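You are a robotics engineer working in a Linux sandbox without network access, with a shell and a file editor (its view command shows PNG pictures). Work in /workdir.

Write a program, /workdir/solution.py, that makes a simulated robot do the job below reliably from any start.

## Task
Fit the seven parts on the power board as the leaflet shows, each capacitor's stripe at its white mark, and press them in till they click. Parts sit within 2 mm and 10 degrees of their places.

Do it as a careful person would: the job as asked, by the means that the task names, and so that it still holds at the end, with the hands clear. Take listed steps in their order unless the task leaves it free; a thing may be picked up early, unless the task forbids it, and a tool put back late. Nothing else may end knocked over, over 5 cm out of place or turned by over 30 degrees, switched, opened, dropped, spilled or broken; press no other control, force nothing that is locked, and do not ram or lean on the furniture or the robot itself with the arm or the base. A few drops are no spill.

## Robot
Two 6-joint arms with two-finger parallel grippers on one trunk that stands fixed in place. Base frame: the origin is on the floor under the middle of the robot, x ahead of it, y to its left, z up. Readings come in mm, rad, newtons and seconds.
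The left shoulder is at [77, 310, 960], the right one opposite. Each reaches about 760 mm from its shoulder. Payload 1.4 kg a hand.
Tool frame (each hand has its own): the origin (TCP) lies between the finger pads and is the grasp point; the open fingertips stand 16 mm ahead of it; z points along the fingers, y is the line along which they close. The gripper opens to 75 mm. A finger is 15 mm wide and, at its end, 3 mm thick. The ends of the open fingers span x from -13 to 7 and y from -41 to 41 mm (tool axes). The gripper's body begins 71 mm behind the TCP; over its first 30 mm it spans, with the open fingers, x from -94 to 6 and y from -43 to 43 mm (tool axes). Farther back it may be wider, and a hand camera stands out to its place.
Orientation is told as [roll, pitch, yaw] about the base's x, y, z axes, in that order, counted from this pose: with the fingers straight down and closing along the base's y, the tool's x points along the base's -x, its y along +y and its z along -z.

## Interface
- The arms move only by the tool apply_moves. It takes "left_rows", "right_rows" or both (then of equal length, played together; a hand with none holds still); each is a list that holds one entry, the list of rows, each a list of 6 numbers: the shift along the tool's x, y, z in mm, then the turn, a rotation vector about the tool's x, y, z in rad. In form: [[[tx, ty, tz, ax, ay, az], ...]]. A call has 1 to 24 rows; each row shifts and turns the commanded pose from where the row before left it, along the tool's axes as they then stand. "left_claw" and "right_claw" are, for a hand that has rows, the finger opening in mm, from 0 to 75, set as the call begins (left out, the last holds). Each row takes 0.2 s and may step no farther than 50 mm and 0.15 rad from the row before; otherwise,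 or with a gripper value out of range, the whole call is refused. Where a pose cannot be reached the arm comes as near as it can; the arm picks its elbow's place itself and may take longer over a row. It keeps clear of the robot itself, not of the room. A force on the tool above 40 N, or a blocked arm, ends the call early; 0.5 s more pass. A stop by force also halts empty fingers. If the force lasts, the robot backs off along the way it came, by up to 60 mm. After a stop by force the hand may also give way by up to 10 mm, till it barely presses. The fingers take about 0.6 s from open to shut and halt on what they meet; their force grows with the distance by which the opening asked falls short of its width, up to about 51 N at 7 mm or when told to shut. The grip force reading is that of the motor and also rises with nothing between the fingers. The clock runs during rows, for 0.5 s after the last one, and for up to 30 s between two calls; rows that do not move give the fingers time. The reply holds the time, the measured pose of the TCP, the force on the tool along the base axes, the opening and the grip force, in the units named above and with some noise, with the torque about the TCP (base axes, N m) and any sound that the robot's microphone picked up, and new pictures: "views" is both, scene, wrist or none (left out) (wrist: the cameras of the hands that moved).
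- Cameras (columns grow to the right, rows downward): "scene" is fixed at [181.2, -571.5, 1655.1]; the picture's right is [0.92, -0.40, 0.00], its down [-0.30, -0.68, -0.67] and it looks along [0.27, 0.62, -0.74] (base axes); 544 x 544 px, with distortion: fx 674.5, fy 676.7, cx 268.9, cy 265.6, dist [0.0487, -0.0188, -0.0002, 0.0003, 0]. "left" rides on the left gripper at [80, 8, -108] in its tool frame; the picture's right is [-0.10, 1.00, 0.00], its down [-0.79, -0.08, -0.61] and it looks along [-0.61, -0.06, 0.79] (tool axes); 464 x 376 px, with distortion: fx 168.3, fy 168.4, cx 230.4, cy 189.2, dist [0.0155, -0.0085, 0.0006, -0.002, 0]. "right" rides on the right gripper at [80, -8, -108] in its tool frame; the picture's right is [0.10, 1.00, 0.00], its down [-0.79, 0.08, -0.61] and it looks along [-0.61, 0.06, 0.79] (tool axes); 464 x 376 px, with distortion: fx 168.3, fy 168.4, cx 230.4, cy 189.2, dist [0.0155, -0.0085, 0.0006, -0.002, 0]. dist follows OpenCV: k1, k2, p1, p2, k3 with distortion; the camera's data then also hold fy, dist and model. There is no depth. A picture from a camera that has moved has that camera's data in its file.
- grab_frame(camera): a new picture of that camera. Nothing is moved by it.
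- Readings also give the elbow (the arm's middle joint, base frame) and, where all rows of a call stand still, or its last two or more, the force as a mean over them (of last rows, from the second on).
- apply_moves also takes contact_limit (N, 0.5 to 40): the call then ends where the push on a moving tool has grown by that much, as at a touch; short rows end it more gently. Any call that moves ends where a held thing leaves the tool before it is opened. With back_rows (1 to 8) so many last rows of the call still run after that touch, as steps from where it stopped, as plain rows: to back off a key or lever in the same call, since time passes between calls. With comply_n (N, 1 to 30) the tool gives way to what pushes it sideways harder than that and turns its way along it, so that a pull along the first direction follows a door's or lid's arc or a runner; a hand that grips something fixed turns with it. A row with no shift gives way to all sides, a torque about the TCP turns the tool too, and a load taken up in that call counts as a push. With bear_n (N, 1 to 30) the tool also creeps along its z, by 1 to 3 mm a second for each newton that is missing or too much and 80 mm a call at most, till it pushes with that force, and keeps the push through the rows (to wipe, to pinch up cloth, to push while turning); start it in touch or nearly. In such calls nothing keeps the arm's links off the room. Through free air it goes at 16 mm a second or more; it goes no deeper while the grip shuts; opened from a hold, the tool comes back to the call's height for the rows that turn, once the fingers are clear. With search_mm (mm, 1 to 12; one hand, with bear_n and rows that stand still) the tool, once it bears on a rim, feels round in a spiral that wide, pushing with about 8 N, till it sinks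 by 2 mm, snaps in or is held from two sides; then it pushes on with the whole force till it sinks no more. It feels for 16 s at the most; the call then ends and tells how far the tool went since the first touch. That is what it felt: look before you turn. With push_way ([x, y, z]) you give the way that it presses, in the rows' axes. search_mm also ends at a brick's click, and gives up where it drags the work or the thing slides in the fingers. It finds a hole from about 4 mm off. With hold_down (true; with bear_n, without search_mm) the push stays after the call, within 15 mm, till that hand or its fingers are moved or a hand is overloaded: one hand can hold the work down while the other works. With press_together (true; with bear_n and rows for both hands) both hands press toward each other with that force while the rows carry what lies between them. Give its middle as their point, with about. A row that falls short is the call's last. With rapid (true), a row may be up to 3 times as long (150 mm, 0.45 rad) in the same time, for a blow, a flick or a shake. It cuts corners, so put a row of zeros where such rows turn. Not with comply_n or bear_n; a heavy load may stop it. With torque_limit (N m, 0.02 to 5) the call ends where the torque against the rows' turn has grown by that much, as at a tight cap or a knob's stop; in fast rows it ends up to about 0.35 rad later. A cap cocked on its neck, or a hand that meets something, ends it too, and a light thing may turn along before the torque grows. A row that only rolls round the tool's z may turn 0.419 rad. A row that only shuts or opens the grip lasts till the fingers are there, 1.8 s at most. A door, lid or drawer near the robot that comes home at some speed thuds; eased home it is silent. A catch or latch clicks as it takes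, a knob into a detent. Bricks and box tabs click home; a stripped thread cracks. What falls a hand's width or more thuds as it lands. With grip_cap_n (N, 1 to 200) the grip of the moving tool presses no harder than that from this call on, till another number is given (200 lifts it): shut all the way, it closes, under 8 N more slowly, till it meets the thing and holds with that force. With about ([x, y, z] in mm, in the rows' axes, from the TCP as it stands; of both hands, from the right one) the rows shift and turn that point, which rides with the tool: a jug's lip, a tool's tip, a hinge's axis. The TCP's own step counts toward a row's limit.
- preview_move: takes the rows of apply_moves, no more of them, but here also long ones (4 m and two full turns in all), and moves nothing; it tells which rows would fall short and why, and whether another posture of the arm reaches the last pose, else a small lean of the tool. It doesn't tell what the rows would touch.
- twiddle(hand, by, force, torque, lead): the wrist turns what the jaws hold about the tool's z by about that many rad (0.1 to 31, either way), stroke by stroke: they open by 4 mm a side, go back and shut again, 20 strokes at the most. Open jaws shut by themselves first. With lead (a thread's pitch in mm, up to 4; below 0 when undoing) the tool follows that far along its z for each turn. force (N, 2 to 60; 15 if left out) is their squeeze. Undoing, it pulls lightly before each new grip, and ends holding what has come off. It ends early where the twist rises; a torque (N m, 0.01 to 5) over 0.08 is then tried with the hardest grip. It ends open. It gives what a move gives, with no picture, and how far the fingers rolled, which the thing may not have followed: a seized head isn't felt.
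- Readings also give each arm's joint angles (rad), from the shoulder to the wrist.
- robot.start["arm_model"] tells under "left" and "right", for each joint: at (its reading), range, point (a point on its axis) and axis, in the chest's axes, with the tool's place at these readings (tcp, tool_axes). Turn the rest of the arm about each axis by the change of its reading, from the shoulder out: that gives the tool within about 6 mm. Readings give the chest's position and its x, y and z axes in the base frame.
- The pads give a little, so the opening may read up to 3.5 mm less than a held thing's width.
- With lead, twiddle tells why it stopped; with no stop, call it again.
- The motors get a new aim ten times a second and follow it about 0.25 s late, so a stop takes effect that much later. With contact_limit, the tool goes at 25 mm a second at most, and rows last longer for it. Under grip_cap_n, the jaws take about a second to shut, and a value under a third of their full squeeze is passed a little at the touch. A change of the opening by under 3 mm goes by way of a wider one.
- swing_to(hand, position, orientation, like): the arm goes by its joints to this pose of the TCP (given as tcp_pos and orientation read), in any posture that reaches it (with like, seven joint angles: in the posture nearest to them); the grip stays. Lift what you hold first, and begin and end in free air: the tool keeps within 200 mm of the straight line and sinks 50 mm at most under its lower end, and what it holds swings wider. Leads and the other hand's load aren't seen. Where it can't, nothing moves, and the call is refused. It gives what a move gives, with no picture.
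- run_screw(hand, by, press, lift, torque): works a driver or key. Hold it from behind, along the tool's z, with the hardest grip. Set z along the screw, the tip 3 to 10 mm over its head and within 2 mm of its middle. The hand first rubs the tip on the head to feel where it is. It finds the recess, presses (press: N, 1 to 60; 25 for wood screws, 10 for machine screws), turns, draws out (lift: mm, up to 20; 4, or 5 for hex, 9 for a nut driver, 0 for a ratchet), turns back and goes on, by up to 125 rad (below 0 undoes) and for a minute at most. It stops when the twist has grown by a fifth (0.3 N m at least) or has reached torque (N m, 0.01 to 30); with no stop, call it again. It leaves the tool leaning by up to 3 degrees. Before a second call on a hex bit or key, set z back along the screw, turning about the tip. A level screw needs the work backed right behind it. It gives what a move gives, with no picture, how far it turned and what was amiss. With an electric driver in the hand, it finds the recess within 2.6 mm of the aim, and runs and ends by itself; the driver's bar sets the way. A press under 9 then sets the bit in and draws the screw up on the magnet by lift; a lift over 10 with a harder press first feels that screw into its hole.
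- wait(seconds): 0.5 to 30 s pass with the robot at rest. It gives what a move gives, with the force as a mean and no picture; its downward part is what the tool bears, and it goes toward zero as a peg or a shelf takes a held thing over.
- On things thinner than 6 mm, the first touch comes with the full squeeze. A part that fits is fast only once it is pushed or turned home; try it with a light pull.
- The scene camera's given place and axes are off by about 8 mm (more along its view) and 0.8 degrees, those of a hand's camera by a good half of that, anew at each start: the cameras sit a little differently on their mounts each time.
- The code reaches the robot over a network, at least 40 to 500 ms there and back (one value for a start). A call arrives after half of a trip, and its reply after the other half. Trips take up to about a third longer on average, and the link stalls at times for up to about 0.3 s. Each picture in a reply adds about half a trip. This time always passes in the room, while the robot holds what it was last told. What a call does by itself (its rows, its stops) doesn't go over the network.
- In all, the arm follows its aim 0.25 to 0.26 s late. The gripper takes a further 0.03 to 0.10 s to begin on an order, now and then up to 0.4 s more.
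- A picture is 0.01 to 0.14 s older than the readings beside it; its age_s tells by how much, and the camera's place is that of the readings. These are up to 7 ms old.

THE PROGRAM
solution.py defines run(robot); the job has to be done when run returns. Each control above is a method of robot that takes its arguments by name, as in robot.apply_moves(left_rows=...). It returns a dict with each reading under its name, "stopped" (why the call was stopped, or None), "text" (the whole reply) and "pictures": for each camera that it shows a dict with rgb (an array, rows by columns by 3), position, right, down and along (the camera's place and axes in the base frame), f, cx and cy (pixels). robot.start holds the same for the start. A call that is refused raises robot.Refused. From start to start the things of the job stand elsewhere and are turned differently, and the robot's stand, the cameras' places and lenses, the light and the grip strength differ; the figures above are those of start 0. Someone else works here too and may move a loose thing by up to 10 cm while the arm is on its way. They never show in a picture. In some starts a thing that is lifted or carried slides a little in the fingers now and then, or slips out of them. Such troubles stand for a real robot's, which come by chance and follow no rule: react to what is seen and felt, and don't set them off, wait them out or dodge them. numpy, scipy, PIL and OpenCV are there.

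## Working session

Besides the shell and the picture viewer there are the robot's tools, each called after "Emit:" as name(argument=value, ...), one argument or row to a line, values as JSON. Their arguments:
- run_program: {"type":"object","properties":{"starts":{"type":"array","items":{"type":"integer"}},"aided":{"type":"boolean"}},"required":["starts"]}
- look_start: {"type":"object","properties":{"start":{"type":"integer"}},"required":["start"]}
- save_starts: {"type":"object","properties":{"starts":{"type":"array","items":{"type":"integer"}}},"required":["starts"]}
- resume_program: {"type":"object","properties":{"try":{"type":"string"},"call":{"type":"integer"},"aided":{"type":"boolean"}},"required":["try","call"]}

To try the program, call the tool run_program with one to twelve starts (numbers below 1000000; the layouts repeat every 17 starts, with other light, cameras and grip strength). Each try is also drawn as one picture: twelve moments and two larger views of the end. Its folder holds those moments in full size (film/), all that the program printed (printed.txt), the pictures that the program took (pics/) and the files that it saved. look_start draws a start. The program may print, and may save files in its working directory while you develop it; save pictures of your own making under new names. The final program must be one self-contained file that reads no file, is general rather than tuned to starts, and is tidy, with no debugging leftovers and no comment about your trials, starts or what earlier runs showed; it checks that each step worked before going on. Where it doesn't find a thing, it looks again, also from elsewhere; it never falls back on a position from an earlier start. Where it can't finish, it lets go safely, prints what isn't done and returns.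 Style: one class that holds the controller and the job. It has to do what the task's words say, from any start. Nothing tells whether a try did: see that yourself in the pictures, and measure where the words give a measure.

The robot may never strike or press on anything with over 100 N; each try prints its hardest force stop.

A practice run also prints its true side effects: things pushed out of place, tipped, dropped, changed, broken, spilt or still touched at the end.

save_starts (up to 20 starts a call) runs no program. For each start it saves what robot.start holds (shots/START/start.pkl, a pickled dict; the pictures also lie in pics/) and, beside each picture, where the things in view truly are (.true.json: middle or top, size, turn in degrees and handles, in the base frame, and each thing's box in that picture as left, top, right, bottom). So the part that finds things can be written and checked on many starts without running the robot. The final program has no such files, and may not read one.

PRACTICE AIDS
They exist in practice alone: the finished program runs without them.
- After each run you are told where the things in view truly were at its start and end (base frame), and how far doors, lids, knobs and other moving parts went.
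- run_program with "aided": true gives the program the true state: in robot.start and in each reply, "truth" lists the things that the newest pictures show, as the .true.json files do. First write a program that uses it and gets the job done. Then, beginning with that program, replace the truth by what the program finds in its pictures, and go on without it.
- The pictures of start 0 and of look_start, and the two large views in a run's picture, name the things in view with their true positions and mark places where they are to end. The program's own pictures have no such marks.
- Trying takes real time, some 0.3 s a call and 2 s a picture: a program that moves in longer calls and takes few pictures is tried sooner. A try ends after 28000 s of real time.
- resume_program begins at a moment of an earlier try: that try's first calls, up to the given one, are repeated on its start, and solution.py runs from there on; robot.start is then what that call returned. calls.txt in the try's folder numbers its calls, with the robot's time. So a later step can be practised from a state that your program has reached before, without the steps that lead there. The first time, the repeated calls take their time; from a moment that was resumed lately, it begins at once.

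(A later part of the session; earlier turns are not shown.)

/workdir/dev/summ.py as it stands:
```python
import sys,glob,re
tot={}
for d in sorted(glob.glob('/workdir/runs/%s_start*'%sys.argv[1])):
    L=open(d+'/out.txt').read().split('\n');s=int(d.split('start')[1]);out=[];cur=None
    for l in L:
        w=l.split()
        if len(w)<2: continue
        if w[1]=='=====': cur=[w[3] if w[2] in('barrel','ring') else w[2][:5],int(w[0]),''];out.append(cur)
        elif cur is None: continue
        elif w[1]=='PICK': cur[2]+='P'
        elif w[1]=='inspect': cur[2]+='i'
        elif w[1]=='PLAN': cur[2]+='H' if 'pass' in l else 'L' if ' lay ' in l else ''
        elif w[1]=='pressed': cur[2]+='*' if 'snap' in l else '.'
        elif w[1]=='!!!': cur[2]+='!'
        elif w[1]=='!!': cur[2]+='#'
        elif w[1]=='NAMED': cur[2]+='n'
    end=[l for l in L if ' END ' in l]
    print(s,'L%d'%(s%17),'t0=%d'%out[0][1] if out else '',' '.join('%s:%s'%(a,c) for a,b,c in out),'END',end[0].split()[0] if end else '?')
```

Emit:
run_program(
  starts=[1752,1753,1754,1755,1756,1757,1758,1760,1761,1763,1764,1765],
  aided=true,
)

```text
start 1752: the program ran to its end; ended at 1338 s after 370 calls; force stops 0; side effects: none; picture: runs/017_start1752/film.png
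truly, at the start (base frame, mm): barrel jack middle [504.0, -186.0, 779.0], turned -68.0 degrees; ring choke middle [425.0, 163.0, 782.0], turned -66.0 degrees; small capacitor middle [366.0, -240.0, 785.0], turned -68.0 degrees; small capacitor middle [391.0, -148.0, 767.0], turned -1.0 degrees; transformer middle [459.0, 156.0, 786.0], turned -78.0 degrees; heat sink middle [517.0, 168.0, 788.0], turned -78.0 degrees; large capacitor middle [454.0, -205.0, 790.0], turned -158.0 degrees; right parts block middle [436.0, -213.0, 768.0], turned -68.0 degrees; left parts block middle [459.0, 156.0, 768.0], turned -78.0 degrees; power board leaflet middle [685.0, -85.0, 893.0], turned -92.0 degrees; clear blister tray middle [630.0, 650.0, 830.0], turned 90.0 degrees
truly, at the end (base frame, mm): barrel jack middle [402.0, -102.0, 793.0], turned -91.0 degrees; ring choke middle [404.0, -7.0, 800.0], turned -93.0 degrees; small capacitor middle [432.0, -94.0, 799.0], turned -91.0 degrees; small capacitor middle [459.0, -94.0, 799.0], turned -91.0 degrees; transformer middle [450.0, -50.0, 800.0], turned -89.0 degrees; heat sink middle [402.0, 401.0, 767.0], turned -62.0 degrees; large capacitor middle [454.0, -206.0, 790.0], turned -159.0 degrees; right parts block middle [436.0, -213.0, 768.0], turned -69.0 degrees; left parts block middle [459.0, 156.0, 768.0], turned -78.0 degrees
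Setback: the small capacitor slipped out of the right hand.
Setback: the small capacitor isn't where it was.
Setback: the right hand's fingers missed the small capacitor.
Setback: the heat sink has shifted in the fingers.
Setback: the heat sink has shifted in the fingers.
Not fitted: heat sink, large capacitor.

start 1753: the program ran to its end; ended at 1222 s after 299 calls; force stops 0; side effects: none; picture: runs/017_start1753/film.png
truly, at the start (base frame, mm): barrel jack middle [510.0, -281.0, 767.0], turned -157.0 degrees; ring choke middle [523.0, 291.0, 766.0], turned 35.0 degrees; small capacitor middle [355.0, -269.0, 785.0], turned -72.0 degrees; small capacitor middle [398.0, -255.0, 785.0], turned 18.0 degrees; transformer middle [554.0, 209.0, 786.0], turned -110.0 degrees; heat sink middle [633.0, 166.0, 783.0], turned -173.0 degrees; large capacitor middle [445.0, -239.0, 790.0], turned -162.0 degrees; right parts block middle [426.0, -245.0, 768.0], turned -72.0 degrees; left parts block middle [554.0, 209.0, 768.0], turned -110.0 degrees
truly, at the end (base frame, mm): barrel jack middle [502.0, -102.0, 793.0], turned -93.0 degrees; ring choke middle [504.0, -7.0, 800.0], turned -88.0 degrees; small capacitor middle [559.0, -94.0, 799.0], turned -95.0 degrees; small capacitor middle [532.0, -94.0, 799.0], turned -90.0 degrees; transformer middle [550.0, -50.0, 800.0], turned -91.0 degrees; heat sink middle [635.0, 165.0, 783.0], turned -175.0 degrees; large capacitor middle [550.0, -6.0, 804.0], turned -91.0 degrees; right parts block middle [426.0, -245.0, 768.0], turned -72.0 degrees; left parts block middle [554.0, 209.0, 768.0], turned -110.0 degrees
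Setback: no hand gets at the heat sink.
Setback: no hand gets at the heat sink.
Setback: no hand gets at the heat sink.
Setback: it isn't clear how the heat sink lies.
Setback: no hand gets at the heat sink.
Setback: no hand gets at the heat sink.
Setback: no hand gets at the heat sink.
Setback: no hand gets at the heat sink.
Setback: no hand gets at the heat sink.
Not fitted: heat sink.

start 1754: the program ran to its end; ended at 1261 s after 369 calls; force stops 0; side effects: none; picture: runs/017_start1754/film.png
truly, at the start (base frame, mm): barrel jack middle [548.0, -123.0, 779.0], turned -70.0 degrees; ring choke middle [290.0, 302.0, 766.0], turned 76.0 degrees; small capacitor middle [409.0, -174.0, 785.0], turned -70.0 degrees; small capacitor middle [451.0, -159.0, 785.0], turned 20.0 degrees; transformer middle [377.0, 259.0, 786.0], turned -79.0 degrees; heat sink middle [436.0, 271.0, 788.0], turned -79.0 degrees; large capacitor middle [498.0, -141.0, 790.0], turned -160.0 degrees; left parts block middle [377.0, 259.0, 768.0], turned -79.0 degrees; power board leaflet middle [660.0, 178.0, 893.0], turned -73.0 degrees; right parts block middle [479.0, -148.0, 768.0], turned -70.0 degrees
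truly, at the end (base frame, mm): barrel jack middle [442.0, -323.0, 767.0], turned 4.0 degrees; ring choke middle [454.0, 93.0, 800.0], turned -88.0 degrees; small capacitor middle [509.0, 6.0, 799.0], turned -88.0 degrees; small capacitor middle [482.0, 6.0, 799.0], turned -87.0 degrees; transformer middle [500.0, 50.0, 802.0], turned -90.0 degrees; heat sink middle [454.0, 47.0, 802.0], turned -92.0 degrees; large capacitor middle [500.0, 94.0, 804.0], turned -92.0 degrees; left parts block middle [377.0, 259.0, 768.0], turned -79.0 degrees; right parts block middle [478.0, -149.0, 768.0], turned -70.0 degrees
Setback: the barrel jack has shifted in the fingers.
Setback: the barrel jack has shifted in the fingers.
Setback: the barrel jack has shifted in the fingers.
Setback: the barrel jack has shifted in the fingers.
Setback: the barrel jack has shifted in the fingers.
Setback: the barrel jack has shifted in the fingers.
Setback: the barrel jack has shifted in the fingers.
Setback: the barrel jack has shifted in the fingers.
Setback: the barrel jack has shifted in the fingers.
Setback: the large capacitor has shifted in the fingers.
Setback: the large capacitor has shifted in the fingers.
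Setback: the large capacitor doesn't click.
Setback: the large capacitor doesn't click.
Setback: the large capacitor doesn't click.
Setback: the large capacitor doesn't click.
Setback: the large capacitor doesn't click.
Setback: the large capacitor doesn't click.
Setback: the large capacitor doesn't click.
Not fitted: barrel jack, large capacitor.

start 1755: the program ran to its end; ended at 1400 s after 307 calls; force stops 0; side effects: none; picture: runs/017_start1755/film.png
truly, at the start (base frame, mm): barrel jack middle [606.0, -194.0, 784.0], turned -172.0 degrees; ring choke middle [280.0, 240.0, 782.0], turned -24.0 degrees; small capacitor middle [470.0, -231.0, 785.0], turned -72.0 degrees; small capacitor middle [513.0, -217.0, 785.0], turned 18.0 degrees; transformer middle [335.0, 216.0, 786.0], turned -115.0 degrees; heat sink middle [389.0, 191.0, 788.0], turned -115.0 degrees; large capacitor middle [560.0, -201.0, 790.0], turned -162.0 degrees; left parts block middle [335.0, 216.0, 768.0], turned -115.0 degrees; right parts block middle [541.0, -208.0, 768.0], turned -72.0 degrees; power board leaflet middle [613.0, 110.0, 893.0], turned -76.0 degrees
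truly, at the end (base frame, mm): barrel jack middle [402.0, -52.0, 793.0], turned -89.0 degrees; ring choke middle [280.0, 240.0, 782.0], turned -24.0 degrees; small capacitor middle [470.0, -231.0, 785.0], turned -72.0 degrees; small capacitor middle [513.0, -217.0, 785.0], turned 18.0 degrees; transformer middle [335.0, 216.0, 786.0], turned -115.0 degrees; heat sink middle [389.0, 191.0, 788.0], turned -115.0 degrees; large capacitor middle [560.0, -201.0, 790.0], turned -162.0 degrees; left parts block middle [335.0, 216.0, 768.0], turned -115.0 degrees; right parts block middle [541.0, -208.0, 768.0], turned -72.0 degrees; power board leaflet middle [613.0, 110.0, 893.0], turned -76.0 degrees
Setback: the barrel jack slipped out of the right hand.
Setback: the barrel jack slipped out of the right hand.
Setback: the barrel jack isn't where it was.
Setback: the barrel jack doesn't go into its holes.
Not fitted: ring choke, small capacitor, small capacitor, transformer, heat sink, large capacitor.

start 1756: the program ran to its end; ended at 1181 s after 338 calls; force stops 0; side effects: none; picture: runs/017_start1756/film.png
truly, at the start (base frame, mm): barrel jack middle [475.0, -124.0, 783.0], turned 107.0 degrees; ring choke middle [517.0, 281.0, 782.0], turned -50.0 degrees; small capacitor middle [332.0, -116.0, 783.0], turned 80.0 degrees; small capacitor middle [368.0, -147.0, 783.0], turned 39.0 degrees; transformer middle [448.0, 240.0, 786.0], turned -69.0 degrees; heat sink middle [310.0, 208.0, 768.0], turned 85.0 degrees; large capacitor middle [423.0, -136.0, 790.0], turned -177.0 degrees; right parts block middle [403.0, -137.0, 768.0], turned -87.0 degrees; left parts block middle [448.0, 240.0, 768.0], turned -69.0 degrees;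 power board leaflet middle [694.0, 138.0, 893.0], turned -92.0 degrees
truly, at the end (base frame, mm): barrel jack middle [452.0, 48.0, 793.0], turned -90.0 degrees; ring choke middle [454.0, 143.0, 800.0], turned -93.0 degrees; small capacitor middle [482.0, 56.0, 799.0], turned -87.0 degrees; small capacitor middle [509.0, 56.0, 799.0], turned -88.0 degrees; transformer middle [500.0, 100.0, 800.0], turned -92.0 degrees; heat sink middle [454.0, 97.0, 802.0], turned -89.0 degrees; large capacitor middle [500.0, 144.0, 804.0], turned -86.0 degrees; left parts block middle [448.0, 240.0, 768.0], turned -69.0 degrees; right parts block middle [404.0, -137.0, 768.0], turned -87.0 degrees
Setback: the transformer has shifted in the fingers.
All seven parts have clicked in.

start 1757: the program ran to its end; ended at 1153 s after 333 calls; force stops 0; side effects: none; picture: runs/017_start1757/film.png
truly, at the start (base frame, mm): barrel jack middle [525.0, -209.0, 779.0], turned -95.0 degrees; ring choke middle [387.0, 306.0, 786.0], turned -107.0 degrees; small capacitor middle [320.0, -187.0, 766.0], turned -81.0 degrees; small capacitor middle [422.0, -199.0, 785.0], turned -5.0 degrees; transformer middle [440.0, 290.0, 786.0], turned -107.0 degrees; heat sink middle [563.0, 241.0, 768.0], turned -13.0 degrees; large capacitor middle [494.0, -151.0, 778.0], turned -91.0 degrees; right parts block middle [452.0, -202.0, 768.0], turned -95.0 degrees; left parts block middle [440.0, 290.0, 768.0], turned -107.0 degrees; power board leaflet middle [696.0, 62.0, 893.0], turned -91.0 degrees
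truly, at the end (base frame, mm): barrel jack middle [452.0, -2.0, 793.0], turned -88.0 degrees; ring choke middle [454.0, 93.0, 800.0], turned 88.0 degrees; small capacitor middle [509.0, 6.0, 799.0], turned -90.0 degrees; small capacitor middle [482.0, 6.0, 799.0], turned -88.0 degrees; transformer middle [500.0, 50.0, 800.0], turned -91.0 degrees; heat sink middle [454.0, 47.0, 802.0], turned -88.0 degrees; large capacitor middle [500.0, 94.0, 804.0], turned -91.0 degrees; left parts block middle [439.0, 290.0, 768.0], turned -107.0 degrees; right parts block middle [452.0, -202.0, 768.0], turned -95.0 degrees
Setback: the heat sink has shifted in the fingers.
Setback: the heat sink has shifted in the fingers.
All seven parts have clicked in.

start 1758: the program ran to its end; ended at 1329 s after 252 calls; force stops 0; side effects: none; picture: runs/017_start1758/film.png
truly, at the start (base frame, mm): barrel jack middle [467.0, -93.0, 768.0], turned 10.0 degrees; ring choke middle [264.0, 241.0, 782.0], turned 153.0 degrees; small capacitor middle [346.0, -154.0, 785.0], turned -80.0 degrees; small capacitor middle [391.0, -159.0, 782.0], turned -125.0 degrees; transformer middle [314.0, 241.0, 786.0], turned -100.0 degrees; heat sink middle [373.0, 231.0, 788.0], turned -100.0 degrees; large capacitor middle [440.0, -138.0, 790.0], turned -170.0 degrees; right parts block middle [420.0, -141.0, 768.0], turned -80.0 degrees; left parts block middle [314.0, 241.0, 768.0], turned -100.0 degrees; power board leaflet middle [668.0, 130.0, 893.0], turned -96.0 degrees
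truly, at the end (base frame, mm): barrel jack middle [467.0, -93.0, 768.0], turned 10.0 degrees; ring choke middle [498.0, -343.0, 766.0], turned 179.0 degrees; small capacitor middle [346.0, -154.0, 785.0], turned -80.0 degrees; small capacitor middle [391.0, -159.0, 782.0], turned -125.0 degrees; transformer middle [314.0, 241.0, 786.0], turned -100.0 degrees; large capacitor middle [440.0, -138.0, 790.0], turned -170.0 degrees; left parts block middle [314.0, 241.0, 768.0], turned -100.0 degrees; right parts block middle [420.0, -141.0, 768.0], turned -80.0 degrees
Setback: the left arm has no clear way.
Setback: the barrel jack isn't to be seen.
Setback: the left arm has no clear way.
The left arm can't be eased: it found no way there; nothing moved
Setback: the left arm has no clear way.
Setback: the left arm has no clear way.
Setback: the left arm has no clear way.
Setback: the barrel jack isn't to be seen.
Not fitted: barrel jack, ring choke, small capacitor, small capacitor, transformer, heat sink, large capacitor.

start 1760: the program ran to its end; ended at 1346 s after 343 calls; force stops 0; side effects: none; picture: runs/017_start1760/film.png
truly, at the start (base frame, mm): barrel jack middle [496.0, -263.0, 783.0], turned -138.0 degrees; ring choke middle [458.0, 200.0, 786.0], turned -75.0 degrees; small capacitor middle [360.0, -177.0, 785.0], turned -116.0 degrees; small capacitor middle [401.0, -197.0, 785.0], turned -26.0 degrees; transformer middle [511.0, 214.0, 786.0], turned -75.0 degrees; heat sink middle [569.0, 230.0, 788.0], turned -75.0 degrees; large capacitor middle [446.0, -219.0, 790.0], turned 154.0 degrees; right parts block middle [428.0, -210.0, 768.0], turned -116.0 degrees; left parts block middle [511.0, 214.0, 768.0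], turned -75.0 degrees
truly, at the end (base frame, mm): barrel jack middle [502.0, -102.0, 793.0], turned -91.0 degrees; ring choke middle [504.0, -7.0, 800.0], turned -90.0 degrees; small capacitor middle [532.0, -94.0, 799.0], turned -91.0 degrees; small capacitor middle [559.0, -94.0, 799.0], turned -82.0 degrees; transformer middle [437.0, -378.0, 773.0], turned 150.0 degrees; heat sink middle [568.0, 229.0, 788.0], turned -75.0 degrees; large capacitor middle [445.0, -219.0, 790.0], turned 154.0 degrees; right parts block middle [427.0, -210.0, 768.0], turned -116.0 degrees; left parts block middle [510.0, 214.0, 768.0], turned -75.0 degrees
Setback: the transformer slipped out of the left hand.
Setback: the transformer doesn't go into its holes.
Setback: the transformer slipped out of the left hand.
Not fitted: transformer, heat sink, large capacitor.

start 1761: the program ran to its end; ended at 1152 s after 293 calls; force stops 0; side effects: none; picture: runs/017_start1761/film.png
truly, at the start (base frame, mm): barrel jack middle [451.0, -186.0, 779.0], turned -65.0 degrees; ring choke middle [347.0, 213.0, 786.0], turned -60.0 degrees; small capacitor middle [317.0, -248.0, 785.0], turned -65.0 degrees; small capacitor middle [358.0, -229.0, 785.0], turned 25.0 degrees; transformer middle [394.0, 240.0, 786.0], turned -61.0 degrees; heat sink middle [421.0, 254.0, 783.0], turned -177.0 degrees; large capacitor middle [454.0, -258.0, 771.0], turned 97.0 degrees; right parts block middle [385.0, -216.0, 768.0], turned -65.0 degrees; left parts block middle [394.0, 241.0, 768.0], turned -60.0 degrees; power board leaflet middle [667.0, 23.0, 893.0], turned -90.0 degrees
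truly, at the end (base frame, mm): barrel jack middle [402.0, -2.0, 793.0], turned -88.0 degrees; ring choke middle [404.0, 93.0, 800.0], turned -91.0 degrees; small capacitor middle [432.0, 6.0, 799.0], turned -88.0 degrees; small capacitor middle [459.0, 6.0, 799.0], turned -88.0 degrees; transformer middle [450.0, 50.0, 800.0], turned -90.0 degrees; heat sink middle [404.0, 47.0, 802.0], turned -88.0 degrees; large capacitor middle [450.0, 94.0, 804.0], turned -88.0 degrees; left parts block middle [394.0, 241.0, 768.0], turned -60.0 degrees; right parts block middle [384.0, -216.0, 768.0], turned -65.0 degrees
Setback: the left arm has no clear way.
Setback: the left arm has no clear way.
All seven parts have clicked in.

start 1763: the program ran to its end; ended at 1216 s after 349 calls; force stops 0; side effects: none; picture: runs/017_start1763/film.png
truly, at the start (base frame, mm): barrel jack middle [424.0, -266.0, 779.0], turned -62.0 degrees; ring choke middle [270.0, 83.0, 782.0], turned -11.0 degrees; small capacitor middle [278.0, -334.0, 782.0], turned -9.0 degrees; small capacitor middle [317.0, -314.0, 783.0], turned -73.0 degrees; transformer middle [322.0, 92.0, 786.0], turned -82.0 degrees; heat sink middle [387.0, 94.0, 783.0], turned 75.0 degrees; large capacitor middle [370.0, -294.0, 787.0], turned -45.0 degrees; left parts block middle [322.0, 92.0, 768.0], turned -82.0 degrees; right parts block middle [359.0, -300.0, 768.0], turned -62.0 degrees; power board leaflet middle [600.0, 43.0, 893.0], turned -103.0 degrees
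truly, at the end (base frame, mm): barrel jack middle [352.0, -102.0, 793.0], turned -91.0 degrees; ring choke middle [354.0, -7.0, 800.0], turned -91.0 degrees; small capacitor middle [382.0, -94.0, 799.0], turned -92.0 degrees; small capacitor middle [409.0, -94.0, 799.0], turned -87.0 degrees; transformer middle [400.0, -50.0, 800.0], turned -92.0 degrees; heat sink middle [354.0, -53.0, 802.0], turned -91.0 degrees; large capacitor middle [400.0, -6.0, 804.0], turned -91.0 degrees; right parts block middle [358.0, -300.0, 768.0], turned -62.0 degrees; left parts block middle [322.0, 92.0, 768.0], turned -82.0 degrees; clear blister tray middle [580.0, 650.0, 830.0], turned 90.0 degrees; clear blister tray middle [580.0, 650.0, 810.0], turned 90.0 degrees; clear blister tray middle [580.0, 649.0, 790.0], turned 89.0 degrees
Setback: the ring choke slipped out of the left hand.
Setback: the transformer slipped out of the right hand.
All seven parts have clicked in.

start 1764: the program ran to its end; ended at 1321 s after 312 calls; force stops 1, the hardest at 40 N; side effects: none; picture: runs/017_start1764/film.png
truly, at the start (base frame, mm): barrel jack middle [651.0, -208.0, 779.0], turned -118.0 degrees; ring choke middle [345.0, 281.0, 782.0], turned 24.0 degrees; small capacitor middle [520.0, -139.0, 785.0], turned -118.0 degrees; small capacitor middle [560.0, -160.0, 785.0], turned -28.0 degrees; transformer middle [398.0, 293.0, 786.0], turned -75.0 degrees; heat sink middle [501.0, 376.0, 769.0], turned -113.0 degrees; large capacitor middle [570.0, -215.0, 779.0], turned 67.0 degrees; left parts block middle [398.0, 293.0, 768.0], turned -75.0 degrees; right parts block middle [586.0, -174.0, 768.0], turned -118.0 degrees
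truly, at the end (base frame, mm): barrel jack middle [452.0, -2.0, 793.0], turned -91.0 degrees; ring choke middle [454.0, 93.0, 800.0], turned 90.0 degrees; small capacitor middle [509.0, 6.0, 799.0], turned -89.0 degrees; small capacitor middle [482.0, 6.0, 799.0], turned -89.0 degrees; transformer middle [500.0, 50.0, 800.0], turned -89.0 degrees; heat sink middle [501.0, 376.0, 769.0], turned -113.0 degrees; large capacitor middle [572.0, -216.0, 779.0], turned 76.0 degrees; left parts block middle [397.0, 293.0, 768.0], turned -75.0 degrees; right parts block middle [588.0, -174.0, 768.0], turned -119.0 degrees
Setback: it isn't clear how the barrel jack lies.
Setback: it isn't clear how the barrel jack lies.
Setback: the ring choke slipped out of the left hand.
Setback: the ring choke slipped out of the right hand.
Setback: no hand gets at the heat sink.
Setback: no hand gets at the heat sink.
Setback: no hand gets at the heat sink.
Setback: no hand gets at the heat sink.
Setback: no hand gets at the heat sink.
Setback: no hand gets at the heat sink.
Not fitted: heat sink, large capacitor.

start 1765: the program ran to its end; ended at 1323 s after 312 calls; force stops 1, the hardest at 40 N; side effects: none; picture: runs/017_start1765/film.png
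truly, at the start (base frame, mm): barrel jack middle [605.0, -231.0, 779.0], turned -110.0 degrees; ring choke middle [248.0, 264.0, 782.0], turned -1.0 degrees; small capacitor middle [454.0, -160.0, 782.0], turned -48.0 degrees; small capacitor middle [541.0, -152.0, 766.0], turned -60.0 degrees; transformer middle [324.0, 238.0, 786.0], turned -106.0 degrees; heat sink middle [368.0, 157.0, 768.0], turned 76.0 degrees; large capacitor middle [557.0, -224.0, 787.0], turned -1.0 degrees; left parts block middle [324.0, 238.0, 768.0], turned -106.0 degrees; power board leaflet middle [597.0, 111.0, 893.0], turned -74.0 degrees; right parts block middle [536.0, -206.0, 768.0], turned -110.0 degrees
truly, at the end (base frame, mm): barrel jack middle [254.0, -15.0, 767.0], turned -35.0 degrees; ring choke middle [363.0, 409.0, 766.0], turned 29.0 degrees; small capacitor middle [454.0, -160.0, 783.0], turned -48.0 degrees; small capacitor middle [541.0, -152.0, 766.0], turned -60.0 degrees; transformer middle [324.0, 238.0, 786.0], turned -106.0 degrees; heat sink middle [368.0, 157.0, 768.0], turned 76.0 degrees; large capacitor middle [557.0, -224.0, 787.0], turned -1.0 degrees; left parts block middle [324.0, 238.0, 768.0], turned -106.0 degrees; right parts block middle [536.0, -206.0, 768.0], turned -110.0 degrees
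Setback: the barrel jack slipped out of the right hand.
Setback: the right hand was stopped.
Setback: the barrel jack slipped out of the right hand.
Setback: the barrel jack has shifted in the fingers.
Setback: the barrel jack doesn't go into its holes.
Setback: the right hand's fingers missed the barrel jack.
Setback: the barrel jack slipped out of the left hand.
Setback: it isn't clear how the barrel jack lies.
Setback: it isn't clear how the barrel jack lies.
Not fitted: barrel jack, ring choke, small capacitor, small capacitor, transformer, heat sink, large capacitor.
```

```bash
cd /workdir; cp -r src /tmp/src_017; python3 dev/summ.py 017; grep -h END runs/017_*/out.txt
```

```text
1752 L1 t0=174 jack:Pi.* choke:PiHi.* small:PiiiiHiHi#!nPnnn!P!nPiLnPiHi..* small:Pi.* trans:Pii* heat:Pi.!i..! END 1338
1753 L2 t0=206 jack:PiiiiHi* choke:PiHi*** small:Pi.* small:Pi* trans:Pii* heat:n!n!n!P!nn!n!n!n!n! large:Pi.* END 1222
1754 L3 t0=199 jack:PiLnPi.!i.!i.!i.!i.!i.!i.!i.!i.! choke:PiHi.* small:Pi.* small:Pi* trans:Pi.* heat:Pi* large:Pi!i!i..*!!!!!!! END 1261
1755 L4 t0=203 jack:Pii#!nPiiHi#!nPnnn!nnnnnnnPiHi.........!iiLnPiiii........* END 1400
1756 L5 t0=179 jack:PiLnPiiHi* choke:PiHi* small:PiiHi.* small:PiiiHi* trans:Pi!i* heat:PiHiHiHi* large:Pi.....* END 1181
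1757 L6 t0=173 jack:Pi* choke:Pi* small:PiHi* small:Pi.* trans:Pii* heat:PiHi..!iHiHi....!iHiHi..* large:PiHi* END 1153
1758 L7 t0=343 jack:nnnn#!nn!nnnnnn#!#!#!#!! choke:PiH END 1328
1760 L9 t0=194 jack:PiLnPiiHi.* choke:Pi* small:Pi* small:Pi.* trans:P#!nPiLnPiHi.........!i#!nP END 1346
1761 L10 t0=384 jack:Pi* choke:Pi* small:Pi.* small:Pi.* trans:Pi* heat:PiHi* large:#!#!nPiHi* END 1152
1763 L12 t0=163 jack:Pi* choke:P#!nPiHi..* small:PiiiHiiiiHi....* small:PiiiiHi* trans:P#!nPiii* heat:PiiHi* large:PiHi...* END 1216
1764 L13 t0=202 jack:P!nP!nPiiiLnPi* choke:P#!nP#!nPiHi* small:Pi..* small:Pi..* trans:Pi..* heat:n!n!n!n!n!n! END 1321
1765 L14 t0=225 jack:Pi#!nP#!nPi#!nPiiiiHi......*!i.........!iLnPiiiiH!i#!nP!nP! choke:Pi END 1322
1338 END 312.96 371 276 MB
1222 END 311.89 300 280 MB
1261 END 227.66 370 302 MB
1400 END 392.25 308 351 MB
1181 END 275.27 339 292 MB
1153 END 279.41 334 303 MB
1328 END 482.36 252 330 MB
1346 END 315.82 344 276 MB
1152 END 278.31 294 312 MB
1216 END 287.66 350 294 MB
1321 END 341.67 313 280 MB
1322 END 290.04 313 270 MB
```

```bash
cd /workdir; cat > dev/insstat.py <<'E'
import sys,glob,re
V=lambda l:[[float(x) for x in g.split()] for g in re.findall(r'\[([-\d.e +]*)\]',l) if g.strip()]
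F=lambda v:' '.join('%4.1f'%x for x in v)
stat={}
for d in sorted(glob.glob('/workdir/runs/%s*'%sys.argv[1])):
    rows=[]
    for l in open(d+'/out.txt'):
        w=l.split()
        if w[1:2]==['CYCLE']:
            m=re.search(r'(\d+) (\d+) \[',l);rows.append(dict(t=w[0],name=w[2][:5],n=int(m[1]),steps=int(m[2]),lag=V(l)[1][:2],ok=False,more=''))
        elif not rows: continue
        elif w[1:2]==['pressed']: rows[-1]['z']=V(l)[0][:3];rows[-1]['ok']='snap' in l
        elif w[1:2]==['released']: rows[-1]['rel']=1
        elif w[1:2]==['stand']: rows[-1]['more']+=' bef '+F(V(l)[0][:3])+' aft '+F(V(l)[1])
        elif w[1:2]==['grip'] and 'z' in rows[-1] and 'rel' not in rows[-1] and not rows[-1]['more']: rows[-1]['more']=' off '+F(V(l)[0])+' m'+l.split('miss')[1].split()[0]
    for r in rows:
        s=stat.setdefault((r['steps'],min(r['n'],2)),[0,0]);s[0]+=r['ok'] or 'rel' in r;s[1]+=1
        if len(sys.argv)>2: print(d[-4:],r['t'].rjust(4),r['name'],r['n'],r['steps'],F(r.get('z',[])),'OK' if r['ok'] else 'ok' if 'rel' in r else r['more'])
print(sorted(stat.items()))
E
python3 dev/insstat.py 017; for s in 1752 1754 1755; do python3 dev/insstat.py 017_start$s v | head -n -1; done
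```

```text
[((14, 0), [9, 35]), ((14, 1), [8, 21]), ((14, 2), [6, 21]), ((32, 0), [21, 37]), ((32, 1), [7, 12]), ((32, 2), [7, 31])]
1752  241 barre 0 14  0.5 -0.8  2.1  off  1.4 -0.1 -2.1  0.0 -0.3 -0.0 m0.04 bef  0.5 -1.4  3.0 aft  1.8 -1.3  4.9 -0.2 -0.1 -0.2
1752  246 barre 1 32  0.2 -0.5  0.3 OK
1752  340 ring 0 14 -0.7  1.7  2.9  off  0.7 -0.1 -0.9 -0.4 -0.0  0.1 m0.10 bef  0.3  1.4  4.2 aft -1.0  1.3  4.8  0.0 -0.4  0.3
1752  346 ring 1 14 -1.6  1.1 -0.8 OK
1752 1060 small 0 32  1.1  2.6  2.2  off  0.3  0.2 -0.0  0.9 -0.1  1.7 m0.11
1752 1070 small 1 14  3.1  2.3  2.3  off  1.2  0.4 -1.6  0.5 -0.5  1.2 m0.13 bef  4.1  2.6  3.9 aft  3.0  1.6  4.8  0.4 -0.6  0.5
1752 1075 small 2 32  1.2  0.6 -0.9 OK
1752 1132 small 0 14  0.3 -0.7  2.1  off  0.5 -0.1 -2.2 -0.0  2.5  0.1 m0.12 bef  0.1 -0.6  3.5 aft  0.2 -2.3  4.9 -1.9 -0.1  0.9
1752 1138 small 1 32  0.3 -0.9 -0.2 OK
1752 1216 trans 0 32 -1.0 -1.3 -1.8 OK
1752 1271 heat 0 14  2.1  4.3  3.4  off -7.9 -0.5 12.7 -0.3  3.9  0.1 m0.08
1752 1305 heat 0 32  1.0  0.6  1.6  off  0.2 -0.0 -0.9 -0.3  0.1  0.3 m0.07
1752 1315 heat 1 14  0.5  3.2  0.7  off  7.3  0.7 -11.8 -0.0 -3.4  0.1 m0.08
1754  358 barre 0 32  0.4 -1.8  0.4  off  2.9 -0.1 -4.9  0.2 -0.5 -0.4 m0.07
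1754  393 barre 0 32  0.5 -2.2  0.9  off  2.8 -0.3 -5.1  0.1 -1.6 -0.3 m0.05
1754  427 barre 0 14  1.2 -3.7 -0.3  off  2.8 -0.2 -5.1 -0.1 -2.5 -0.1 m0.05
1754  459 barre 0 14 -0.3 -0.4 -0.6  off  3.5 -0.3 -5.4  0.1 -1.1 -0.3 m0.09
1754  491 barre 0 14  0.2 -1.2 -0.6  off  3.0 -0.3 -5.0  0.1  1.7 -0.3 m0.06
1754  524 barre 0 14 -0.2 -1.4 -0.1  off  3.0 -0.3 -5.0  0.1  0.3 -0.3 m0.05
1754  556 barre 0 32 -0.8 -3.7  0.6  off  3.1 -0.3 -5.2 -0.1 -0.0 -0.1 m0.05
1754  590 barre 0 32 -0.7 -3.9  0.5  off  3.1 -0.3 -4.8  0.0 -1.6 -0.2 m0.04
1754  624 barre 0 14 -0.0 -1.9 -0.2  off  3.4 -0.3 -5.1  0.2 -0.7 -0.5 m0.06
1754  735 ring 0 14  1.0 -1.4  3.0  off  0.5  0.2 -0.3 -0.6  0.1  0.2 m0.12 bef -1.3 -2.7  4.8 aft -0.7 -2.8  4.9  0.7 -0.2 -0.1
1754  741 ring 1 14  1.9 -0.6 -1.2 OK
1754  797 small 0 14  0.5 -1.1  1.8  off  0.5 -0.4 -1.8 -0.0  0.8  1.2 m0.09 bef -1.1 -1.5  4.0 aft -0.3 -2.9  4.9 -0.3 -0.2  0.0
1754  802 small 1 32  0.9 -1.8 -1.3 OK
1754  860 small 0 32  0.9 -1.0  1.6 OK
1754  923 trans 0 32 -2.5 -2.2  0.7  off  1.4  0.0 -2.2  0.2 -0.7  0.1 m0.10 bef -1.9 -1.3  3.1 aft -2.0 -2.7  4.6  0.6 -0.2 -0.1
1754  933 trans 1 32 -0.3 -2.7 -2.2 OK
1754  995 heat 0 32 -1.3 -0.3 -1.1 OK
1754 1124 large 0 14  0.8 -0.5  2.8  off  0.8 -0.2 -2.1 -1.1 -3.4  0.9 m0.31 bef -1.2 -2.1  4.4 aft -0.8 -2.9  5.2  2.0  2.2  1.2
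1754 1130 large 1 14  0.0  0.4  4.2  off  1.0 -0.1 -2.1 -1.4 -2.9 -0.0 m0.31 bef -1.3 -0.1  5.5 aft -1.1 -0.4  5.4  0.7 -0.2  0.7
1754 1136 large 2 14 -0.6 -1.9  0.6 OK
1755 1042 barre 0 14  6.7 -2.0  3.6  off  1.1 -0.1 -1.0  0.0 -2.1 -0.1 m0.07 bef  5.7  0.4  5.0 aft  5.7 -0.8  4.9  0.9 -0.3  0.1
1755 1048 barre 1 32  7.6 -0.9  3.5  off  1.3 -0.1 -1.1  0.1 -1.6 -0.3 m0.07 bef  3.7  1.5  4.9 aft  3.7  1.2  4.8 -0.2 -0.5  0.2
1755 1058 barre 2 14  7.8 -1.0  3.4  off  1.3 -0.1 -1.1  0.0 -1.7 -0.2 m0.08 bef  3.7  0.9  4.7 aft  3.6  0.9  4.8 -0.0 -0.5  0.4
1755 1064 barre 3 32  7.8  0.0  3.5  off  1.1 -0.1 -0.7  0.0 -1.7 -0.2 m0.08 bef  3.4  1.1  5.1 aft  3.4  1.4  4.9  0.4 -0.6  0.2
1755 1074 barre 4 14  6.9 -0.6  2.9  off  1.0 -0.1 -0.7  0.0 -1.7 -0.2 m0.08 bef  2.8 -0.2  4.8 aft  2.8 -0.1  4.8  0.2 -0.1  0.2
1755 1080 barre 5 32  6.9 -0.4  3.2  off  1.5 -0.1 -1.6 -0.1 -1.8 -0.1 m0.09 bef  2.5  0.6  4.3 aft  2.5 -0.3  4.8  0.7 -0.3  0.5
1755 1090 barre 6 32  7.5 -0.4  3.8  off  1.2 -0.1 -0.9  0.0 -1.6 -0.2 m0.08 bef  3.3 -0.5  5.3 aft  3.3  0.1  4.8 -0.1 -0.7  0.3
1755 1100 barre 7 14  7.6 -0.3  3.6  off  1.1 -0.1 -1.0 -0.0 -1.8 -0.1 m0.07 bef  3.0  0.0  4.7 aft  3.0  0.1  4.8  0.6 -0.5  0.0
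1755 1106 barre 8 32  5.8 -1.9  3.3  off  1.4 -0.1 -1.1  0.0 -1.5 -0.2 m0.08 bef  1.6 -1.3  4.8 aft  1.6 -1.7  4.8 -0.1 -0.2  0.6
1755 1307 barre 0 32  6.3 -2.0  0.9  off  1.9  0.2 -3.6 -0.0 -1.6  0.0 m0.06 bef  5.8 -0.5  2.4 aft  5.6 -3.5  4.8  0.9 -0.7  0.3
1755 1317 barre 1 32  7.9  0.9  2.9  off  1.8  0.1 -3.5 -0.0 -1.2  0.1 m0.04 bef  4.5  2.6  4.8 aft  4.5  2.7  4.8 -0.1 -0.8 -0.2
1755 1327 barre 2 32  7.5  0.9  3.3  off  1.8  0.1 -3.4  0.0 -1.1 -0.0 m0.04 bef  4.5  0.6  4.9 aft  4.5  0.6  4.8 -0.1 -1.0  0.3
1755 1338 barre 3 32  6.9 -0.5  3.0  off  1.9  0.1 -3.5  0.0 -1.3  0.0 m0.05 bef  3.2 -0.4  4.7 aft  3.2 -0.5  4.8  0.1 -0.8  0.1
1755 1348 barre 4 14  6.1  1.2  2.8  off  1.8  0.1 -3.4 -0.0 -1.4  0.1 m0.04 bef  4.2 -0.1  4.8 aft  4.3 -0.0  4.8  0.1 -1.1 -0.0
1755 1354 barre 5 32  7.6 -1.0  3.2  off  2.0  0.2 -3.6 -0.0 -0.9  0.0 m0.06 bef  4.6 -1.3  4.7 aft  4.5 -1.6  4.8 -0.6 -0.8 -0.1
1755 1364 barre 6 32  8.4  0.4  3.1  off  1.9  0.1 -3.6 -0.0 -1.4  0.2 m0.04 bef  5.3  1.2  4.7 aft  5.3  1.3  4.7  0.7 -1.1 -0.1
1755 1374 barre 7 32  7.2 -0.6  3.4  off  1.9  0.1 -3.3  0.0 -0.9  0.0 m0.04 bef  4.3 -1.0  5.0 aft  4.3 -0.9  4.8 -0.6 -1.0  0.1
1755 1384 barre 8 14  5.8 -0.9 -0.8 OK
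```

```bash
cd /workdir; sed -n '/===== heat/,$p' runs/017_start1752/out.txt | grep -E "sight|PLAN|!!" | cut -c1-200; for s in 1756 1757 1760 1763 1764 1765; do python3 dev/insstat.py 017_start$s v | head -n -1 | grep -v " 0 .* OK" | cut -c1-150 | sed 's/off \(.\{14\}\).\{15\}/off \1/'; done
```

```text
1260 PLAN heat sink left 2.11 seat 111.29398358516559
1271 sight left (np.float32(0.93831223), array([ 2.94, -1.07, -0.  , -0.01, -0.01, -0.01]))
1276 sight left (np.float32(0.77686435), array([ 20.94,  -6.86, -38.45,  -0.06,  -0.13,  -0.03]))
1278 !!! the heat sink has shifted in the fingers
1294 PLAN heat sink left 2.35 seat 25.674360815038806
1305 sight left (np.float32(0.9250304), array([ 2.01,  1.66,  0.26,  0.  , -0.  , -0.01]))
1315 sight left None
1320 sight left (np.float32(0.9121713), array([ 4.08, -9.71,  3.9 , -0.06, -0.02,  0.01]))
1323 !!! the heat sink has shifted in the fingers
1756  623 small 0 14  1.5 -0.7  1.3  off  0.7 -0.0 -2.9 m0.11 bef  1.6 -0.1  3.0 aft  3.0 -1.6  4.8  0.9  1.1 -0.9
1756  628 small 1 14  0.5 -0.5 -0.8 OK
1756 1131 large 0 14  0.2 -0.9  2.0  off -0.8 -0.1 -0.4 m0.08
1756 1137 large 1 14  1.7 -1.0  2.0  off -0.6 -0.1 -0.7 m0.07
1756 1142 large 2 32  1.4  0.2  2.5  off -0.9 -0.1 -0.4 m0.07
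1756 1152 large 3 14  0.0  0.4  2.2  off -0.7 -0.1 -0.5 m0.07
1756 1158 large 4 32  0.8 -0.4  2.1  off -0.8 -0.1 -0.4 m0.07
1756 1168 large 5 14  0.9  1.0 -1.4 OK
1757  483 small 0 14 -3.0  0.4  3.1  off  0.7 -0.0 -1.3 m0.11 bef -2.6  0.9  3.9 aft -2.6 -0.6  4.9  0.1  0.1 -0.2
1757  489 small 1 14 -1.2 -0.4 -1.3 OK
1757  672 heat 0 32 -3.9  1.8  5.8  off -1.1  0.1  2.7 m0.11 bef -2.0  3.6  6.7 aft -1.9  5.1  5.2  0.7  0.3 -0.5
1757  682 heat 1 32 -2.2 -0.5  4.4  off -2.9  0.0  5.1 m0.09
1757  828 heat 0 32 -3.0  0.6  6.3  off -0.3  0.1  1.2 m0.08 bef -1.9 -0.3  6.2 aft -1.9  0.7  5.5  5.5 -1.0 -1.1
1757  837 heat 1 14 -4.0 -0.1  5.9  off -1.9  0.1  3.6 m0.08 bef -1.8 -1.4  7.4 aft -1.8  0.6  5.5  1.6  0.4 -2.4
1757  843 heat 2 32 -2.8  0.1  3.8  off -1.4  0.1  2.8 m0.07 bef -0.3  1.1  4.8 aft -0.4  0.6  5.4  2.7  0.0 -1.6
1757  853 heat 3 14 -4.1  3.6  3.4  off -7.9  0.2 12.7 m0.12
1757  987 heat 0 32 -3.3  0.8  2.4  off -1.0 -0.0  1.6 m0.07 bef -2.2  0.0  6.7 aft -2.1  2.0  5.4  1.8 -0.8 -1.3
1757  997 heat 1 14 -2.9  1.0  1.0  off  2.1  0.0 -2.6 m0.06 bef -1.3  3.5  1.7 aft -1.5 -0.4  4.9  3.9 -1.3 -0.2
1757 1003 heat 2 32 -2.1 -0.3  0.7 OK
1760  413 barre 0 14  0.5 -0.3  1.9  off -1.6  0.2  1.2 m0.07 bef  4.0  1.6  6.4 aft  2.2  1.3  5.0 -3.4  0.6  3.9
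1760  419 barre 1 14 -1.0  0.0 -3.5 OK
1760  609 small 0 14  0.3 -2.1  1.8  off  0.8 -0.1 -2.1 m0.08 bef  0.5 -1.4  3.0 aft  0.5 -2.9  4.8  0.1 -0.0  3.4
1760  615 small 1 14  0.7 -0.9 -0.3 OK
1760  978 trans 0 32 -0.5 -1.4  2.1  off  0.0 -0.2 -0.5 m0.17 bef -0.7 -0.7  4.4 aft  0.8 -0.8  4.7 -0.5 -2.8  0.5
1760  988 trans 1 14  1.3  1.4  2.8  off  0.4 -0.1 -1.0 m0.16 bef  1.7  2.3  4.5 aft  1.1  2.3  4.5  0.2 -0.7  0.1
1760  993 trans 2 14  1.8  1.3  3.1  off  0.6 -0.1 -1.3 m0.10 bef  1.2  1.0  4.6 aft  0.7  1.0  4.7  0.2 -0.2  0.0
1760 1000 trans 3 32 -0.1 -1.4  2.0  off  0.5 -0.1 -1.1 m0.14 bef -1.2 -1.8  4.7 aft -0.9 -1.9  4.6  0.0 -0.6  0.4
1760 1010 trans 4 32 -0.1 -0.7  2.6  off  0.7 -0.1 -1.4 m0.14 bef -1.1 -0.7  4.5 aft -1.4 -0.7  4.6 -0.3 -0.3 -0.1
1760 1020 trans 5 14  2.5  0.6  2.9  off  0.8 -0.1 -1.5 m0.11 bef  2.8  1.1  4.6 aft  2.5  1.1  4.6  0.4 -0.1 -0.1
1760 1026 trans 6 14  1.2 -0.8  2.9  off  0.8 -0.1 -1.3 m0.10 bef  0.1 -1.4  4.7 aft  0.1 -1.4  4.6 -0.0 -0.6 -0.3
1760 1032 trans 7 32  1.3 -0.5  2.2  off  0.7 -0.1 -1.1 m0.14 bef  0.1  0.1  4.7 aft  0.4  0.0  4.6 -0.1 -0.8  0.0
1760 1042 trans 8 32  0.5 -0.9  2.5  off  0.8 -0.1 -1.2 m0.15 bef -0.9 -0.5  4.6 aft -0.9 -0.5  4.6 -0.1 -0.5 -0.1
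1763  376 ring 0 32 -1.2 -1.8  2.4  off  0.9 -0.0 -1.4 m0.10 bef -0.3 -2.5  3.9 aft -2.1 -2.5  4.8 -0.1 -0.5  0.6
1763  386 ring 1 14 -0.6 -4.5  3.3  off  0.8 -0.0 -1.3 m0.10 bef -0.1 -4.6  4.8 aft  0.1 -4.6  4.8 -0.8 -0.5  0.1
1763  392 ring 2 32 -1.2 -2.5 -0.8 OK
1763  616 small 0 14  1.5  3.8  3.1  off  0.0 -0.1 -0.5 m0.10 bef  1.4  4.8  4.4 aft  1.0  4.6  4.9  1.6 -1.1  0.8
1763  621 small 1 14  1.0  2.9  3.4  off -0.3 -0.1 -0.3 m0.11 bef  1.2  2.2  4.9 aft  1.4  2.5  4.9  0.7 -0.7  1.2
1763  627 small 2 14  2.3  2.6  3.8  off -0.1 -0.1 -0.5 m0.12 bef  1.9  1.0  4.9 aft  1.6  0.7  4.9  0.8 -0.9  0.2
1763  633 small 3 14  3.4  1.0  3.8  off  0.2 -0.2 -0.7 m0.12 bef  2.1 -0.8  4.9 aft  1.9 -1.1  4.9  0.6 -1.2 -0.2
1763  639 small 4 14  2.8  1.5 -0.2 OK
1763 1177 large 0 14  2.1  1.1  2.0  off -0.5 -0.3  0.2 m0.08
1763 1182 large 1 14  3.0  1.5  2.3  off -0.6 -0.2  0.3 m0.10
1763 1188 large 2 32  2.2  1.6  2.3  off -0.6 -0.3  0.4 m0.08
1763 1198 large 3 32  2.8 -1.1 -1.9 OK
1764  788 small 0 14 -1.5  3.8  2.1  off  0.2  0.0 -1.1 m0.07 bef -4.6  3.6  3.9 aft -4.4  3.1  4.7  3.4  1.9  0.3
1764  794 small 1 14 -1.6  4.0  3.4  off -0.7 -0.1 -0.5 m0.07 bef -1.5  1.9  4.9 aft -1.8  2.9  4.9  2.0  1.0 -1.6
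1764  800 small 2 32 -1.2  4.9 -0.9 OK
1764  862 small 0 14 -2.1  5.1  3.5  off -0.9 -0.2  0.1 m0.07 bef -4.5  3.9  4.9 aft -4.5  4.3  4.9  2.7  0.7 -0.2
1764  868 small 1 14 -2.3  5.1  3.3  off  0.1 -0.2 -0.2 m0.08 bef -2.5  1.5  5.0 aft -2.4  0.3  5.0  0.8  0.5  0.8
1764  874 small 2 32 -2.6  3.3  0.3 OK
1764  935 trans 0 14  0.7 -1.8  2.1  off  1.7  0.3 -2.1 m0.07 bef  1.4 -2.5  3.1 aft  1.1 -4.1  4.8  0.5 -0.4  0.2
1764  941 trans 1 32  1.1  0.7  3.7  off  2.0  0.2 -2.7 m0.07 bef  1.9  1.5  4.4 aft  2.0  1.0  4.8  0.2 -0.2 -0.3
1764  952 trans 2 32  1.3 -2.6 -0.4 OK
1765  595 barre 0 32  2.9 -0.5  3.4  off  1.4 -0.0 -1.7 m0.06 bef  3.1 -0.7  4.3 aft  3.0 -2.5  4.8  1.0  0.2 -1.1
1765  606 barre 1 32  4.8 -2.2  4.0  off  1.6 -0.0 -2.0 m0.07 bef  3.1 -1.1  4.6 aft  3.1 -1.4  4.8 -0.2  0.3 -1.0
1765  617 barre 2 14  3.4 -1.6  4.1  off  1.5 -0.0 -2.0 m0.07 bef -0.3  0.3  4.7 aft -0.3  0.4  4.8  0.3  0.6 -0.8
1765  623 barre 3 32  4.2  1.0  4.2  off  1.9 -0.0 -2.1 m0.06 bef  0.9  2.6  4.9 aft  0.9  2.1  4.8  0.0  0.1 -0.8
1765  634 barre 4 32  4.1  0.1  4.2  off  1.7 -0.0 -2.0 m0.06 bef  0.5  0.3  4.8 aft  0.5  0.6  4.8  0.1  0.4 -0.9
1765  644 barre 5 32  4.0 -1.1  4.5  off  1.5 -0.0 -1.8 m0.07 bef  0.3 -1.1  4.8 aft  0.3 -0.9  4.8  0.4  0.0 -1.0
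1765  655 barre 6 14  4.7 -1.4  0.3 OK
1765  689 barre 0 14  3.6 -1.2  3.6  off  1.6 -0.0 -2.0 m0.07 bef  2.5  0.5  4.0 aft  2.4 -1.6  4.8  0.7  0.6 -0.6
1765  695 barre 1 14  3.2 -1.5  4.0  off  1.3 -0.1 -1.6 m0.08 bef  0.9 -0.6  5.0 aft  0.9 -0.1  4.8 -0.5  0.6 -0.9
1765  702 barre 2 14  3.9 -1.8  3.9  off  1.5 -0.0 -2.0 m0.08 bef  1.5 -0.5  4.6 aft  1.4 -0.8  4.8 -0.2  0.3 -1.0
1765  708 barre 3 32  4.3  0.1  4.3  off  1.9 -0.1 -2.1 m0.06 bef  0.7  1.7  4.8 aft  0.8  1.3  4.8 -0.2  0.1 -0.7
1765  719 barre 4 32  4.2 -1.4  4.0  off  1.6 -0.0 -2.1 m0.07 bef  0.2 -0.3  4.7 aft  0.1 -0.0  4.8 -0.1  0.8 -0.7
1765  730 barre 5 14  5.8  1.5  4.3  off  1.7 -0.0 -2.0 m0.06 bef  2.0  2.0  4.9 aft  2.0  2.0  4.8  0.3 -0.3 -1.1
1765  736 barre 6 14  5.9 -1.1  4.2  off  1.7 -0.1 -2.0 m0.07 bef  2.3 -1.8  4.8 aft  2.3 -1.9  4.8  0.3 -0.4 -0.8
1765  742 barre 7 32  4.0 -1.8  4.0  off  1.5 -0.1 -1.8 m0.08 bef -0.1 -0.9  4.9 aft -0.1 -0.7  4.8 -0.5  0.3 -0.3
1765  753 barre 8 32  2.3 -1.2  4.3  off  1.4 -0.1 -1.8 m0.07 bef -0.7 -1.4  4.7 aft -0.8 -1.3  4.8  0.7  0.2 -1.1
```

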